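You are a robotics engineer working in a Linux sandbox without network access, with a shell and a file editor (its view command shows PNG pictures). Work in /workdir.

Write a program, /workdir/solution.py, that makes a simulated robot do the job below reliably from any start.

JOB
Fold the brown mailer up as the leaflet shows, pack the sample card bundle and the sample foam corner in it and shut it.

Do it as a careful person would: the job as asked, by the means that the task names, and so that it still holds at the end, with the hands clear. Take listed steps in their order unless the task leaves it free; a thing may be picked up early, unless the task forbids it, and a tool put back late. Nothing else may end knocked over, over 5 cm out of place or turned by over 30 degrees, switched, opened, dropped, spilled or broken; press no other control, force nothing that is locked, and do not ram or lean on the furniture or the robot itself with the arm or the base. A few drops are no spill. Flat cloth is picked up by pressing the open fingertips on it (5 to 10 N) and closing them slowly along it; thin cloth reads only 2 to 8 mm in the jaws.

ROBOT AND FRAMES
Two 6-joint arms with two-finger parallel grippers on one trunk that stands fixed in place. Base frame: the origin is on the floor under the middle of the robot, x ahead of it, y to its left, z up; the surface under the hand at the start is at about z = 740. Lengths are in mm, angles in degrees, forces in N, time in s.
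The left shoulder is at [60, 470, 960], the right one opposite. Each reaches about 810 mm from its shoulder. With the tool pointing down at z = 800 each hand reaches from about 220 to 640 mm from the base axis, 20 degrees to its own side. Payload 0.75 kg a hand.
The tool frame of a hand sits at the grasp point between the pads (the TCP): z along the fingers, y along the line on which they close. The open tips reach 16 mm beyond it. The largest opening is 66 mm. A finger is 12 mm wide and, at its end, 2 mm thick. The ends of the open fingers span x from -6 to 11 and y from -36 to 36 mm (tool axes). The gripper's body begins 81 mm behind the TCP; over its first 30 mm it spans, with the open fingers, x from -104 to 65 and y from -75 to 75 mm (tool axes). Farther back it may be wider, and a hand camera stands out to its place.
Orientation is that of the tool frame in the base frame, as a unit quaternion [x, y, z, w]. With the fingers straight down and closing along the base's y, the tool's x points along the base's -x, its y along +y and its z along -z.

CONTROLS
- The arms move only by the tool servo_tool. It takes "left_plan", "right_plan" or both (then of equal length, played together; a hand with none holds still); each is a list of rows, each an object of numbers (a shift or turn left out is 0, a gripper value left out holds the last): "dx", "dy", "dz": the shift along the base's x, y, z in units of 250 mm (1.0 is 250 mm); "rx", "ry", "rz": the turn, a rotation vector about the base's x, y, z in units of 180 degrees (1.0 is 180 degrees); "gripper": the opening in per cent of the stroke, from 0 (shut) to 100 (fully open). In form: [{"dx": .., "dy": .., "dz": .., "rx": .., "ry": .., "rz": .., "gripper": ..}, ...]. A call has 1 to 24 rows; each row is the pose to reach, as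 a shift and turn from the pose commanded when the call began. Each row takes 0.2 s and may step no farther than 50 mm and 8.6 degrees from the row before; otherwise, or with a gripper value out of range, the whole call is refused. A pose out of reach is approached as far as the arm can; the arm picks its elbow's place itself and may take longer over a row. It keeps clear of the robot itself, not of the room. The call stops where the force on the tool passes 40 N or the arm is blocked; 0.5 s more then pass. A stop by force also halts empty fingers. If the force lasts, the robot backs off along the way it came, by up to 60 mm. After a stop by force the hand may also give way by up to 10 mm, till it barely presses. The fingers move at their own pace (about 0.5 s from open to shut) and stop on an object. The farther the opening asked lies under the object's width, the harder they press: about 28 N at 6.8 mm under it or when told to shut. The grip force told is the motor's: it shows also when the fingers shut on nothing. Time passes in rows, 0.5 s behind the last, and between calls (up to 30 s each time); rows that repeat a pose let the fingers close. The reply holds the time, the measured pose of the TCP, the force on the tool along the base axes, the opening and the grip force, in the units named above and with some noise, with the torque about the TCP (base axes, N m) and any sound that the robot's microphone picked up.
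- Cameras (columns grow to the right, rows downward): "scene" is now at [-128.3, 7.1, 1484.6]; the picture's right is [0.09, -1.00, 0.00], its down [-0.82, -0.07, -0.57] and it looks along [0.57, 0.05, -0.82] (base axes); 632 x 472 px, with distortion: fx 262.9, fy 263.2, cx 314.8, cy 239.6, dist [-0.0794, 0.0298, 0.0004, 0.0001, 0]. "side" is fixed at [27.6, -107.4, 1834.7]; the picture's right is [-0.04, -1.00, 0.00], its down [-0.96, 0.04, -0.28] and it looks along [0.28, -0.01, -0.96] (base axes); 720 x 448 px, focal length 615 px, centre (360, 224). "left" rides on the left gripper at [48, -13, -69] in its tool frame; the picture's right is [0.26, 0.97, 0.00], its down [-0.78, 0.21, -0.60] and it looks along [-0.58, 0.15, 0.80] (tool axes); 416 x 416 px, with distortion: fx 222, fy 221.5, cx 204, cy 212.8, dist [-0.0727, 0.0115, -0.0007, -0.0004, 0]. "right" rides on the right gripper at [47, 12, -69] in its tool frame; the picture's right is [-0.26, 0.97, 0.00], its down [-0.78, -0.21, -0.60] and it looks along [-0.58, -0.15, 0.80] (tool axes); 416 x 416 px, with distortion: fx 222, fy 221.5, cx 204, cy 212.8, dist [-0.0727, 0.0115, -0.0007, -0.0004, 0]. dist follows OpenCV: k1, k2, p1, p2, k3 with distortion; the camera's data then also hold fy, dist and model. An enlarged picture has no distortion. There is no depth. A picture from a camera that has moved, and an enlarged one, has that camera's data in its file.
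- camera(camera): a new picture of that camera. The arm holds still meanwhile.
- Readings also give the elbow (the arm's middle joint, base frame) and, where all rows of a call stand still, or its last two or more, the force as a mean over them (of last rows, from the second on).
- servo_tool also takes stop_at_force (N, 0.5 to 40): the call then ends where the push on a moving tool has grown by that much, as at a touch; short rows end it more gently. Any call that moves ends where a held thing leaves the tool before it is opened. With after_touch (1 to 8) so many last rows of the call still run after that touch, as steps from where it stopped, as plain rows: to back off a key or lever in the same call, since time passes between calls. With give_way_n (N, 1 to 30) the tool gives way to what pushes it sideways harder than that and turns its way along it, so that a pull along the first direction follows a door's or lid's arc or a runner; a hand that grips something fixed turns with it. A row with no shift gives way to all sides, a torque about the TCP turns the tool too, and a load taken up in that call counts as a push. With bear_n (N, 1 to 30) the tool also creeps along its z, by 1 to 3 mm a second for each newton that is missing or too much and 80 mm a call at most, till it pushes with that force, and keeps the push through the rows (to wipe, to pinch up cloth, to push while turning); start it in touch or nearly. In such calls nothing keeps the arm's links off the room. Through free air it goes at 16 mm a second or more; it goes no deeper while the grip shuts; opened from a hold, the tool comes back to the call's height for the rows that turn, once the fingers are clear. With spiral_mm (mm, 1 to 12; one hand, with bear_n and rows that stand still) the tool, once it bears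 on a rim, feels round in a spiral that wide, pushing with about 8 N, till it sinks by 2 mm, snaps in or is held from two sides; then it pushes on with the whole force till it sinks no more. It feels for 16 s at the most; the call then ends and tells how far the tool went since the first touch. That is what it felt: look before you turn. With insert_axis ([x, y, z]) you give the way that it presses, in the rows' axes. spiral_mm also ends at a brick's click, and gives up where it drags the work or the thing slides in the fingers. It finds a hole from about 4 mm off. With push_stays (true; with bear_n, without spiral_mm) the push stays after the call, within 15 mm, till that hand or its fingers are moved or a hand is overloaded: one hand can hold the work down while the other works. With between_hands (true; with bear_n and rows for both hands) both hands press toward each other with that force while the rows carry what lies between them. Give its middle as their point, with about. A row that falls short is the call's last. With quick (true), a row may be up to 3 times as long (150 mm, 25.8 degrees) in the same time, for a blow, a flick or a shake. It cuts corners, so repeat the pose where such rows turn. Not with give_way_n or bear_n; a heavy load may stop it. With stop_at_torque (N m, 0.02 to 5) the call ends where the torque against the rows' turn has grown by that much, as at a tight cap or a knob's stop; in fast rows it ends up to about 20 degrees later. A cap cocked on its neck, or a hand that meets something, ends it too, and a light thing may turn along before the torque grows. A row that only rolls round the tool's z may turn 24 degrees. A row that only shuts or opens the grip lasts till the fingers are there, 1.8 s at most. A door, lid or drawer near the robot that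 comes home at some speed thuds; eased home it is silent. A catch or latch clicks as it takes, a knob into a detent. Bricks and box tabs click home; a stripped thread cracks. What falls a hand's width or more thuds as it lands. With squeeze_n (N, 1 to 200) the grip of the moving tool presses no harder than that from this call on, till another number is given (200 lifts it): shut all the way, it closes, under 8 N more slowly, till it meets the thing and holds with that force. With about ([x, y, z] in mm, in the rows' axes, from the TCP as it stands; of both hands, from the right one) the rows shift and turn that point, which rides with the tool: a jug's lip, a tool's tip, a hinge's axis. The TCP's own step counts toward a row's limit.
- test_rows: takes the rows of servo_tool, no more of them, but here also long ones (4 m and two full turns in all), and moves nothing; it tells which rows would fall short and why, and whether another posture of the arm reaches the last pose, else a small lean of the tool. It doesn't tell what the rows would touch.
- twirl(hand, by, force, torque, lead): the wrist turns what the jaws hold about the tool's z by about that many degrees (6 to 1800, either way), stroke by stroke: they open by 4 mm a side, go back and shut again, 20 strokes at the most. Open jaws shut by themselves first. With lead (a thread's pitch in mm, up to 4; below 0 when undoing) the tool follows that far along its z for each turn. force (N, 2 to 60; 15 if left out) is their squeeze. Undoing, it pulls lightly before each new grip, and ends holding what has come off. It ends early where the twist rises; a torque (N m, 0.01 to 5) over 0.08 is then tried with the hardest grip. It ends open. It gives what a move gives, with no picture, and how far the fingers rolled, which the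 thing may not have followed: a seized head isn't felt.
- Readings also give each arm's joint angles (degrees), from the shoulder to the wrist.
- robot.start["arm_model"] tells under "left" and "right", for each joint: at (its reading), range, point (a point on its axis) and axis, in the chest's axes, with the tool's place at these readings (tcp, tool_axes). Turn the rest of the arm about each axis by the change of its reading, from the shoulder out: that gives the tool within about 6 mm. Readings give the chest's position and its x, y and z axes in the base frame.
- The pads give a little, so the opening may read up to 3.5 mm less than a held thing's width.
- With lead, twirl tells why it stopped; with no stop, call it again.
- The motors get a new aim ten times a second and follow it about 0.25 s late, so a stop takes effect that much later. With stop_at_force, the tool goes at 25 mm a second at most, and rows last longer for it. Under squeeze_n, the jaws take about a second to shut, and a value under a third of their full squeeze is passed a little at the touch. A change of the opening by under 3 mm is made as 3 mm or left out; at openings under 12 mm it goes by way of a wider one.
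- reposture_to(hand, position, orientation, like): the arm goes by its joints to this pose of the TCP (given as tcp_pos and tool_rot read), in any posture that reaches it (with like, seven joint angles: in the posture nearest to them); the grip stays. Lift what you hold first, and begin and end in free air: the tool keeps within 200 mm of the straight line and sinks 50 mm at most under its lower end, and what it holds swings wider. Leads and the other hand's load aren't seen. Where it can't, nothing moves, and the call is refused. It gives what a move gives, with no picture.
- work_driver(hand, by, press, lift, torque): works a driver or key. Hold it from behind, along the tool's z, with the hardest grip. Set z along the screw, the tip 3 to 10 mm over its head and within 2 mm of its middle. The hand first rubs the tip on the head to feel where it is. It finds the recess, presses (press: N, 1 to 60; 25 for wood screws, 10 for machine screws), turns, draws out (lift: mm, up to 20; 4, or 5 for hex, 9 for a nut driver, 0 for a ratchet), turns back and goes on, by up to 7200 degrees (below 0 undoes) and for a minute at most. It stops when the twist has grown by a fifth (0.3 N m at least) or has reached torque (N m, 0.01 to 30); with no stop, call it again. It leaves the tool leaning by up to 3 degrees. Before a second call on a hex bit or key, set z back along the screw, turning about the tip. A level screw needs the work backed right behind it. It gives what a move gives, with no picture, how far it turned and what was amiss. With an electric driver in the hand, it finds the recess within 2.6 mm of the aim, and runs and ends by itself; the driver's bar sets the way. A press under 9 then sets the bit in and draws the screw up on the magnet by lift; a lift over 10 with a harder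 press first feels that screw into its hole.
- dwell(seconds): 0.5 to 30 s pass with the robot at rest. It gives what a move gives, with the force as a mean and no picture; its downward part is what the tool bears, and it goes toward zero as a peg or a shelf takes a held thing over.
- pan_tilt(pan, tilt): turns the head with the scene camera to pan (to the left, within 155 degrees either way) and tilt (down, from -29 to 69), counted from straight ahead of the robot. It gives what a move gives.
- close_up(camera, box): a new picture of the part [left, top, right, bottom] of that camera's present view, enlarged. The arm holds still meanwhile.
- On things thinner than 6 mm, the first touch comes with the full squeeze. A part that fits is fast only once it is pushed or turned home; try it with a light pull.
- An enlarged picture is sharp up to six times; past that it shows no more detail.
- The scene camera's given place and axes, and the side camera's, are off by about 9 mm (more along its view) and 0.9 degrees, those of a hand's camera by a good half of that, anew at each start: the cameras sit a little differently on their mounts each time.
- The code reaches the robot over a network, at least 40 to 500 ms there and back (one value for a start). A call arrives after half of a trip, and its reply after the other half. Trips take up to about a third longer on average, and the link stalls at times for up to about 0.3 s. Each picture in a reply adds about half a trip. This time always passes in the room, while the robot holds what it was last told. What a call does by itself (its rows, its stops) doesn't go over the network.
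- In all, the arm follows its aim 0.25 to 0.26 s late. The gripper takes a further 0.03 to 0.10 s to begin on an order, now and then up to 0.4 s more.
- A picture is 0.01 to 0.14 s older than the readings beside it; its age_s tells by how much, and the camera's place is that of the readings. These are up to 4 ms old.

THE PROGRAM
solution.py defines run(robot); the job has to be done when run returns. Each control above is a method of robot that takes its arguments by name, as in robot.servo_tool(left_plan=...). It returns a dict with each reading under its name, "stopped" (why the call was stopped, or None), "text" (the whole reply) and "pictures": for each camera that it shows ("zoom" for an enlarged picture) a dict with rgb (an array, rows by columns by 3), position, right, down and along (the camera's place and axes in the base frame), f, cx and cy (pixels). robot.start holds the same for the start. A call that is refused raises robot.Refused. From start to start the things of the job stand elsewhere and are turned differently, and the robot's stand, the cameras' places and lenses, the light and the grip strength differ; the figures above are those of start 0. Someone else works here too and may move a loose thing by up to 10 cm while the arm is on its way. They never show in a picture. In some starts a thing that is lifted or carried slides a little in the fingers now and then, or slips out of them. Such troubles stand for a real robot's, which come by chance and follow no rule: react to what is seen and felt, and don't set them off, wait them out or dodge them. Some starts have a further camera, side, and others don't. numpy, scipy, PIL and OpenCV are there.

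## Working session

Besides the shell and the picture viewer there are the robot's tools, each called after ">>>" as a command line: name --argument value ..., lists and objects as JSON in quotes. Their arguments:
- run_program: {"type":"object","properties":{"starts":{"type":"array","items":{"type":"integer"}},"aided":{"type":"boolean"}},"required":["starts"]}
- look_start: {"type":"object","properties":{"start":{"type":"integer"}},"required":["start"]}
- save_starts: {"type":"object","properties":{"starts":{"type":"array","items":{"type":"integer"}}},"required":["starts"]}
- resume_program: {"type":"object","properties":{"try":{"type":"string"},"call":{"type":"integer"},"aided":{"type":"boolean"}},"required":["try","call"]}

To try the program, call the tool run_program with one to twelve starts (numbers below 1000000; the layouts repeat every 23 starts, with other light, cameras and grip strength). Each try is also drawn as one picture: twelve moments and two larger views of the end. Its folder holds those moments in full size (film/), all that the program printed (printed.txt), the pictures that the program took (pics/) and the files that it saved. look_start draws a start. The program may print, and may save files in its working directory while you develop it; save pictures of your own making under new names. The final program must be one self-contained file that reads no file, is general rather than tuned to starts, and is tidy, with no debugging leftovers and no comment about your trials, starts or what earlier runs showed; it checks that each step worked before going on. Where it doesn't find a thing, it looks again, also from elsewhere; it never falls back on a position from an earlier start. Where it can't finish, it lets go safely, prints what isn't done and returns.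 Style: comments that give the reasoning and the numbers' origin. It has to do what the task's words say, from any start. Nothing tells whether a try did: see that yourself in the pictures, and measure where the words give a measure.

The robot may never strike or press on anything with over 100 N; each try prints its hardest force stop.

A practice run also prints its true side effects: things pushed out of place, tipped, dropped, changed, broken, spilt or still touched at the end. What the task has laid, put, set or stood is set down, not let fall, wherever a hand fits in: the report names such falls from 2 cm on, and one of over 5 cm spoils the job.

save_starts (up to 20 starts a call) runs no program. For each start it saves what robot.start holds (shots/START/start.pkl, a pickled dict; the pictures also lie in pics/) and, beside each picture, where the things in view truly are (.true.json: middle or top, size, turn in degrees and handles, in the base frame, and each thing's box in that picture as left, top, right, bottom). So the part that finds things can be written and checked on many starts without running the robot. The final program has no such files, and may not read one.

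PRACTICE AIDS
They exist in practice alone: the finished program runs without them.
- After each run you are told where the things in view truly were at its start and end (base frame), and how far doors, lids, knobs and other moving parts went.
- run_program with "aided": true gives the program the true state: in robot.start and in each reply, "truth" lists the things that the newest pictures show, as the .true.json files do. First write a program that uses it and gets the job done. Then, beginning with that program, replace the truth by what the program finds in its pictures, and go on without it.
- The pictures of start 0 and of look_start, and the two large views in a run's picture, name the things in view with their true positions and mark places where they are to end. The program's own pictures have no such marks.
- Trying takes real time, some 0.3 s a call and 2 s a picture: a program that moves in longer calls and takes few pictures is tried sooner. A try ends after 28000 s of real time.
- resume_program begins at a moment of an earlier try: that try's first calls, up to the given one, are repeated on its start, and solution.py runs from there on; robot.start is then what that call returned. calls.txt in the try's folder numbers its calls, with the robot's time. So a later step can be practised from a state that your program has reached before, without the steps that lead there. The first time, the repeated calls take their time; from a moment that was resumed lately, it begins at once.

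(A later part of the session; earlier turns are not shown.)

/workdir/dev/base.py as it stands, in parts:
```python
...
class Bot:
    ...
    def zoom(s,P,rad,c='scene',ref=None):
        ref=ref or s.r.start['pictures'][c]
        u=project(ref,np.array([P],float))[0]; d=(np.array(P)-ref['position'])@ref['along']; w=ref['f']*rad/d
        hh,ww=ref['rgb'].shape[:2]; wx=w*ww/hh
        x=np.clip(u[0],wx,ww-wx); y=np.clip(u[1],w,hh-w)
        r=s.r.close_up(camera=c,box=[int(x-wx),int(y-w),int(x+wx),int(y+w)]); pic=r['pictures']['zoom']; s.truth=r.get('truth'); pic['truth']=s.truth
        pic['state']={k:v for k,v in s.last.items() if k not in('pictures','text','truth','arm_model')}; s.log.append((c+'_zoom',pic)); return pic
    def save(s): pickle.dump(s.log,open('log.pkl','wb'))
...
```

View /workdir/v/m.png

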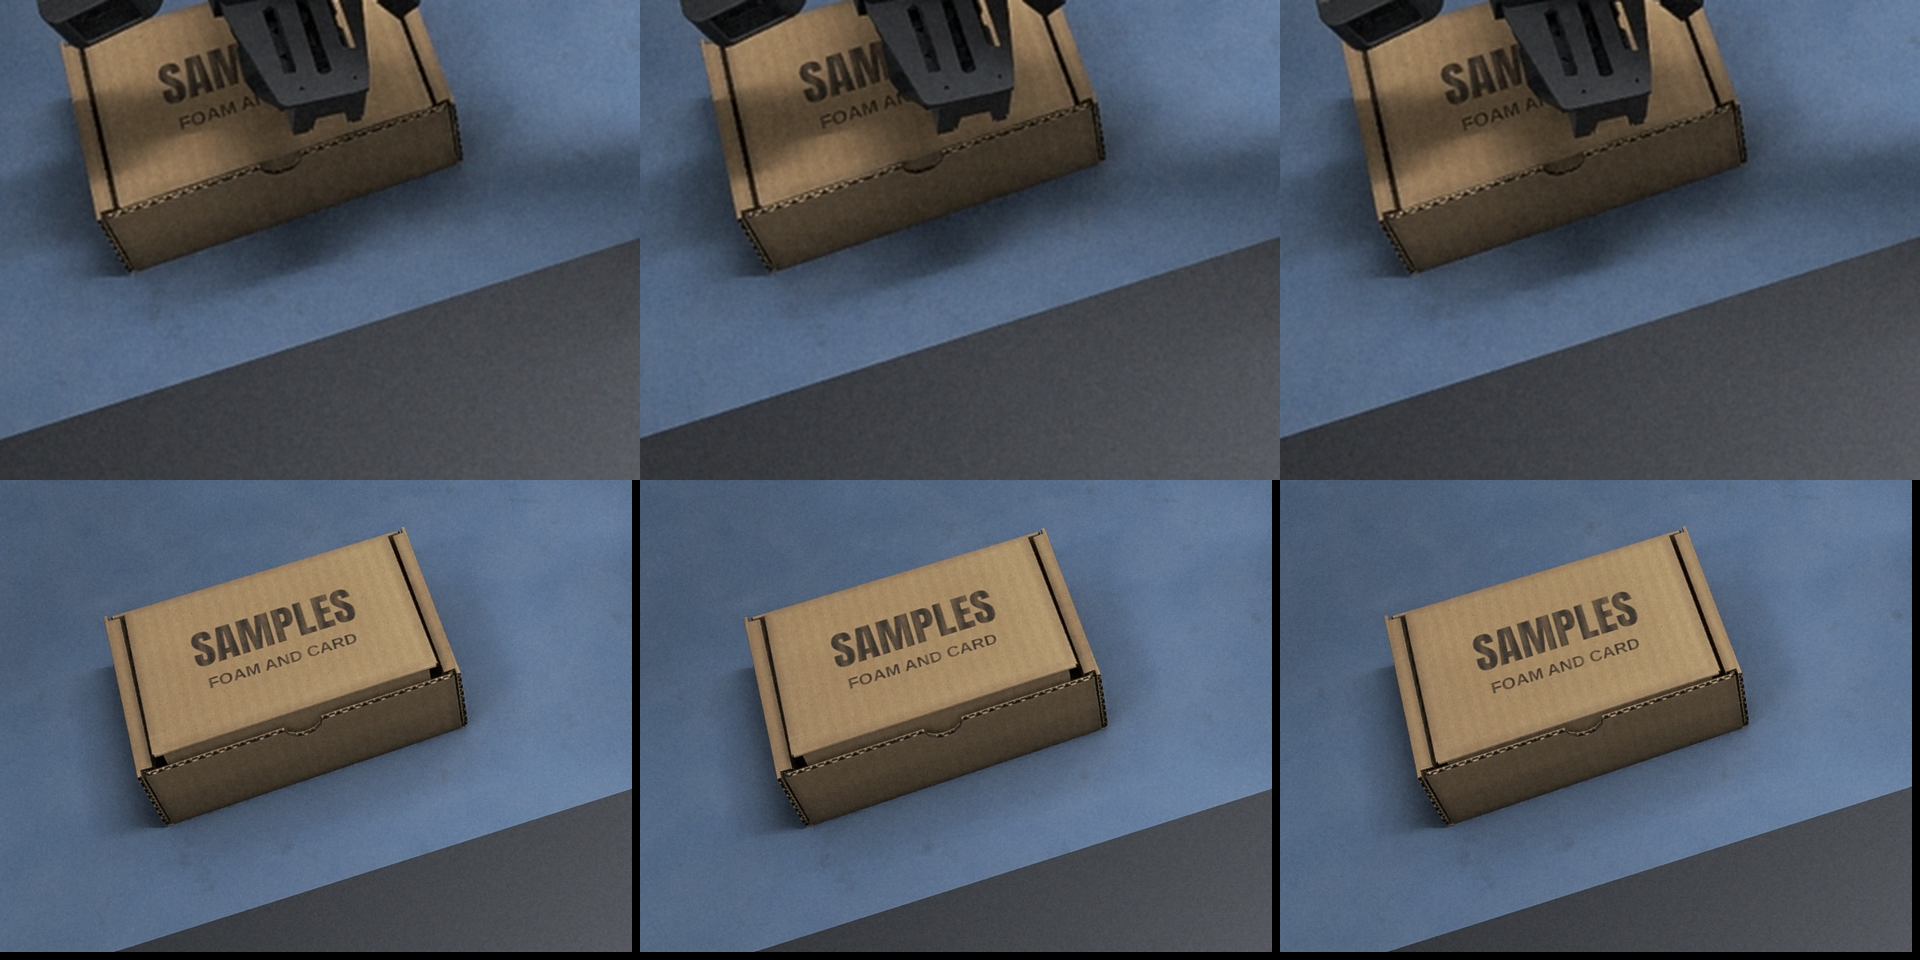

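```bash
cd /workdir; python3 - <<'E'
from PIL import Image
import glob,re
calls=[l.split() for l in open('runs/117_start320/calls.txt')]
fs=sorted(glob.glob('runs/117_start320/pics/*zoom.png'))
print(len(fs),[f[-12:-9] for f in fs])
E
python3 - <<'E'
from PIL import Image
import glob
d='/workdir/runs/117_start320/pics/'
fs=sorted(glob.glob(d+'*zoom.png'))[14:50]
W=Image.new('RGB',(316*6,236*6))
from PIL import ImageDraw
for k,f in enumerate(fs):
    i=Image.open(f).resize((316,236)); ImageDraw.Draw(i).text((3,3),f[-12:-9]); W.paste(i,(316*(k%6),236*(k//6)))
W.save('/workdir/v/m.png')
E
```

```text
79 ['005', '060', '062', '063', '085', '086', '088', '089', '114', '115', '116', '130', '142', '158', '176', '194', '198', '222', '233', '244', '263', '279', '296', '313', '317', '343', '347', '367', '371', '391', '402', '406', '421', '426', '441', '452', '457', '472', '473', '505', '506', '508', '509', '511', '512', '514', '516', '521', '525', '535', '541', '585', '586', '587', '588', '593', '597', '607', '608', '609', '610', '631', '649', '650', '651', '671', '683', '690', '714', '721', '765', '772', '795', '803', '807', '814', '818', '825', '829']
```

View /workdir/v/m.png

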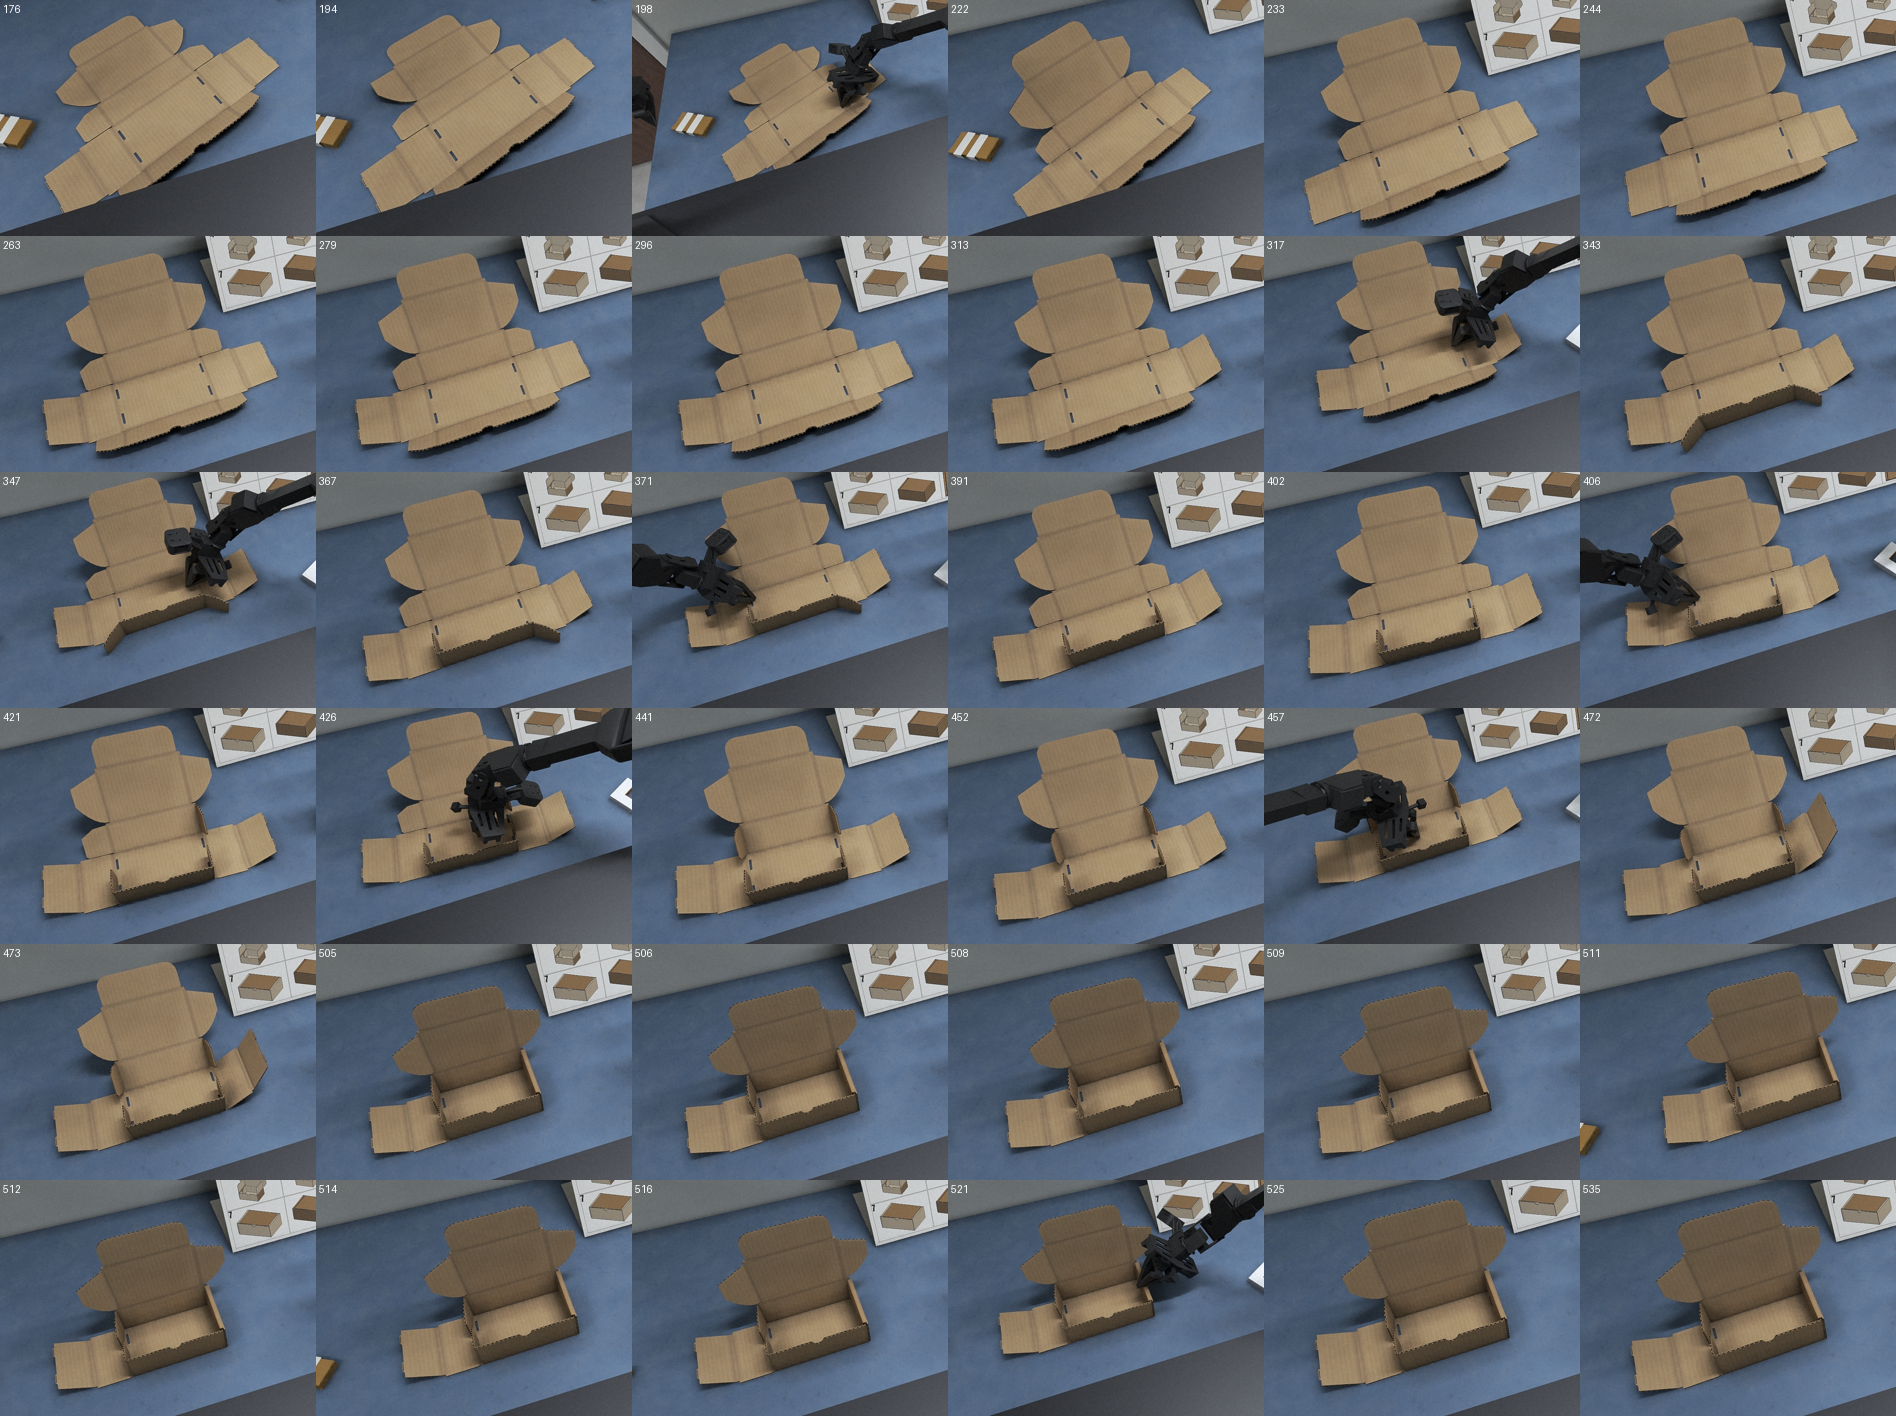

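```bash
cd /workdir; cat dev/coll.py; cat src/b_model.py | sed -n 1,115p
```

```text
from lib import *
from scipy.spatial import cKDTree
def boxpts(x,y,z,s=12):
    g=[np.linspace(a,b,max(2,int(abs(b-a)/s)+2)) for a,b in (x,y,z)]; P=np.stack(np.meshgrid(*g,indexing='ij'),-1).reshape(-1,3)
    lo,hi=P.min(0),P.max(0); return P[((P==lo)|(P==hi)).any(1)]
def hand_cloud(hand,g):
    parts={}
    for s,n in ((-1,'f-'),(1,'f+')):
        P=[]
        for d in list(range(0,74,5))+[85,97]:
            w=5.5+0.32*min(d,73)
            P+=[[2.5+x,s*(g/2+y),16-d] for x in np.linspace(-w,w,3+int(w/6)) for y in (0.087*min(d,73),min(1.8+0.43*d,27))]
        parts[n]=np.array(P)
    cy=13*SIDE[hand]
    parts['rail']=boxpts((-25,25),(-77,77),(-110,-81)); parts['cam']=boxpts((30,68),(cy-18,cy+18),(-105,-62))
    parts['d405']=boxpts((-104,-25),(-23,23),(-150,-95)); parts['wrist']=boxpts((-30,30),(-30,30),(-220,-110),18)
    return parts
def cloud(arm,q,g):
    p,R=arm.pose(q); parts={k:p+v@R.T for k,v in hand_cloud(arm.hand,g).items()}
    _,_,pts,_=arm.chain(q); a,b=pts[2],pts[4]; u=unit(b-a); v=unit(np.cross(u,[0,0.1,1])); w=np.cross(u,v)
    parts['forearm']=np.array([a+(b-a)*t+32*(np.cos(k)*v+np.sin(k)*w) for t in np.linspace(0,1,14) for k in np.arange(0,6.2,0.8)])
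    return parts
def boxdist(P,lo,hi):
    d=np.maximum(np.array(lo)-P,P-np.array(hi)); return np.where((d<0).all(1),d.max(1),np.linalg.norm(d.clip(0),axis=1))
def panel_dist(m,P,names=None):
    out={}
    for n,(R,t) in m.placed().items():
        if names and n not in names: continue
        L=(P-t)@R; o=PANELS[n]['outline']; near=(L[:,:2]>o.min(0)-25).all(1)&(L[:,:2]<o.max(0)+25).all(1)&(abs(L[:,2])<25)
        if not near.any(): continue
        c=o.astype(np.float32); d=np.array([max(0,-cv2.pointPolygonTest(c,(float(x),float(y)),True)) for x,y in L[near,:2]])
        out[n]=np.hypot(d,L[near,2]-1.5).min()-1.5
    return out
def audit(j,qs,gs,panels=False):
    C={h:cloud(j.arm[h],qs[h],gs[h]) for h in HANDS}; out={}
    A={h:np.vstack(list(C[h].values())) for h in HANDS}; N={h:np.concatenate([[k]*len(v) for k,v in C[h].items()]) for h in HANDS}
    d,i=cKDTree(A['left']).query(A['right']); k=d.argmin(); out['arms']=(d[k],N['left'][i[k]]+'/'+N['right'][k],18)
    for h in HANDS:
        d=boxdist(A[h],[-400,-605,-100],[185,605,93]); out[h[0]+' deck']=(d.min(),N[h][d.argmin()],10)
        d=boxdist(A[h]-np.outer(A[h][:,2],[0.21,0,0]),[497,-700,-100],[900,-10,265]); out[h[0]+' leaflet']=(d.min(),N[h][d.argmin()],10)
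        k=~np.isin(N[h],['f-','f+']); out[h[0]+' table']=(A[h][k,2].min(),N[h][k][A[h][k,2].argmin()],12)
        out[h[0]+' q5']=(abs(np.degrees(qs[h][4])),'',14); a=j.arm[h]
        lim=np.degrees(np.minimum(qs[h]-a.limits[:,0],a.limits[:,1]-qs[h])); out[h[0]+' lim']=(lim.min(),'j%d'%lim.argmin(),8)
        out[h[0]+' reach']=(np.degrees(np.radians(168.7)-qs[h][2]),'',22)
        if panels and j.mailer:
            for part,P in C[h].items():
                if panels=='body' and part in('f-','f+'): continue
                for n,d in panel_dist(j.mailer,P).items(): out['%s %s:%s'%(h[0],part,n)]=(d,'',6)
    return out
def watch(j,panels='body'):
    play=j.play
    def wrapped(commands,**o):
        worst={}; gs={h:j.arm[h].opening for h in HANDS}
        for i in range(max(map(len,commands.values()))):
            qs={h:j.arm[h].q for h in HANDS}
            for h,p in commands.items():
                q,g=p[min(i,len(p)-1)]; qs[h]=q+j.arm[h].lag(q,0)-j.arm[h].lead(q,getattr(j,'_push',{}).get(h,j.arm[h].push)); gs[h]=gs[h] if g is None else g
            for k,v in audit(j,qs,gs,panels).items():
                if v[0]<v[2] and (k=='arms' or k[0] in [h[0] for h in commands]) and v[0]<worst.get(k,(1e9,))[0]: worst[k]=v
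        s=' '.join('%s=%.0f%s;'%(k,v[0],v[1] and '('+v[1]+')') for k,v in worst.items())
        if s and s!=getattr(watch,'last',''): print('   !',*[('%s:%d'%(f.name,f.lineno)) for f in __import__('traceback').extract_stack() if f.name not in('wrapped','move','wm') and 'workdir' in f.filename and 'dev' not in f.filename][-2:],s)
        watch.last=s
        return play(commands,**o)
    j.play=wrapped
    move=j.move
    def wm(ways,**o):
        j._push={h:(w[-1].push+j.arm[h].push)/2 for h,w in ways.items()}
        return move(ways,**o)
    j.move=wm
class Mock:
    Refused=Exception
    def __init__(s,st=12): s.start=pickle.load(open('/workdir/shots/%d/start.pkl'%st,'rb'))
def mock(cls,m,st=12):
    j=cls(Mock(st)); j.mailer=m
    for h,a in j.arm.items(): a.q=a.wanted=a.command=a.solve(REST[h],DOWN,a.q); a.synced=True
    def play(commands,**o):
        for h,p in commands.items():
            a=j.arm[h]; a.q=a.command=p[-1][0]
            for q,g in p:
                if g is not None: a.opening=a.width=g
        return True
    j.play=play; return j
# ---------------------------------------------------------------- the mailer
# Mailer frame: origin under the middle of the base, X along it to the right, Y toward the lid.
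BOARD = 3.0                          # thickness
HALF_X, HALF_Y = 93.2, 56.6          # creases of the side walls and of the front and back wall


def make_panels():
    """The flat blank's panels as measured on it: parent, crease and outline; 'cut' lists the free edges.

    A side wall is double: 'outer' stands up, the narrow 'top' passes over the ears, and 'inner' comes down behind them.
    """
    panels = {}

    def add(name, parent, crease, outward, outline, cut):
        panels[name] = dict(parent=parent, crease=np.array([*crease, BOARD / 2]), axis=np.cross([*outward, 0], UP),
                            outline=np.array(outline, float), cut=cut)

    def add_side(hand, name, parent, x, outline, cut):
        s = SIDE[hand]
        add(f'{hand} {name}', parent, (s * x, 0), (s, 0), [(s * a, b) for a, b in outline], cut)

    def arc(x, y, r, first, last, n):
        return [(x + r * np.cos(a), y + r * np.sin(a)) for a in np.radians(np.linspace(first, last, n))]

    add('base', None, (0, 0), (1, 0), [(-93.2, -56.6), (93.2, -56.6), (93.2, 56.6), (-93.2, 56.6)], [])
    add('front', 'base', (0, -56.6), (0, -1),
        [(-90, -56.6), (-90, -119)] + arc(0, -119, 11, 180, 0, 5) + [(90, -119), (90, -56.6)], range(1, 7))
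    add('back', 'base', (0, 56.6), (0, 1), [(90, 56.6), (90, 119.5), (-90, 119.5), (-90, 56.6)], [])
    add('lid', 'back', (0, 119.5), (0, 1), [(82, 119.5), (82, 229), (-82, 229), (-82, 119.5)], [])
    add('flap', 'lid', (0, 229), (0, 1),
        [(78, 229)] + arc(58, 267, 20, 0, 90, 4) + arc(-58, 267, 20, 90, 180, 4) + [(-78, 229)], range(9))
    for hand in HANDS:
        add_side(hand, 'outer', 'base', 93.2, [(93.2, -58), (156.3, -58), (156.3, 58), (93.2, 58)], [0, 2])
        add_side(hand, 'top', f'{hand} outer', 156.3, [(156.3, -54), (163.1, -54), (163.1, 54), (156.3, 54)], [])
        add_side(hand, 'inner', f'{hand} top', 163.1,
                 [(163.1, -54)] + [(225.4, y) for y in (-51, -42, -18, 18, 42, 51)] + [(163.1, 54)], [0, 1, 3, 5, 6])
        for t, wall in ((-1, 'front'), (1, 'back')):
            add_side(hand, f'{wall} ear', wall, 90,
                     [(90, t * 59.5), (143, t * 59.5), (143, t * 101), (118, t * 115), (90, t * 117)], range(4))
        add_side(hand, 'wing', 'lid', 82,
                 [(82, 121.5), (100, 126), (116, 136), (129, 151), (137, 168), (137, 203), (82, 223)], range(6))
    return panels


PANELS = make_panels()


def carried(name):
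    """A panel and all that hang on it."""
    names = [name]
    for other, panel in PANELS.items():
        if panel['parent'] in names:
            names.append(other)
    return names


class Mailer:
    """Where the mailer lies and how far each crease is folded (degrees, inward)."""

    def __init__(self, x, y, yaw, folds=None):
        self.x, self.y, self.yaw = x, y, yaw
        self.folds = {name: 0.0 for name in PANELS if name != 'base'} | (folds or {})

    def but(self, folds=None):
        """The same mailer with some creases folded otherwise."""
        return Mailer(self.x, self.y, self.yaw, self.folds | (folds or {}))

    def toward(self, goal, part):
        """The same mailer slid part of the way to another place."""
        return Mailer(self.x + part * (goal.x - self.x), self.y + part * (goal.y - self.y),
                      self.yaw + part * wrap(goal.yaw - self.yaw), self.folds)

    def off(self, other):
        """The larger of the shift and of what the turn makes at the side walls, in mm."""
        return max(np.hypot(other.x - self.x, other.y - self.y), 120 * np.radians(abs(wrap(other.yaw - self.yaw))))

    def near(self, other, shift, turn):
        return np.hypot(other.x - self.x, other.y - self.y) < shift and abs(wrap(other.yaw - self.yaw)) < turn

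    def rolled(self, hand):
        """Whether a double wall is rolled in, which takes two right angles."""
        return self.folds[f'{hand} top'] + self.folds[f'{hand} inner'] > 160

    @property
    def boxed(self):
        """With both double walls rolled in, the front half is rigid and gives the place whatever the lid does."""
        return all(map(self.rolled, HANDS))

    @property
    def axes(self):
        return yawed(self.yaw)

    def world(self, point):
        return np.asarray(point, float) @ self.axes.T + [self.x, self.y, 0]

    def local(self, point):
        return (np.asarray(point, float) - [self.x, self.y, 0]) @ self.axes

    def placed(self):
        """For each panel the rotation and shift that carry it from the flat blank into the room."""
        out = {'base': (self.axes, np.array([self.x, self.y, 0.0]))}
        for name, fold in self.folds.items():
            panel = PANELS[name]
            R, t = out[panel['parent']]
            Q = spin(panel['axis'] * np.radians(fold))
            out[name] = (R @ Q, t + R @ (panel['crease'] - Q @ panel['crease']))
        return out

    def outlines(self):
        return [PANELS[name]['outline'] @ R[:, :2].T + t for name, (R, t) in self.placed().items()]

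    def on(self, name, x, y):
        """Mailer-frame place of the point of a panel that lies at x, y in the flat blank."""
        R, t = self.placed()[name]
        return self.local(R @ [x, y, BOARD / 2] + t)
```

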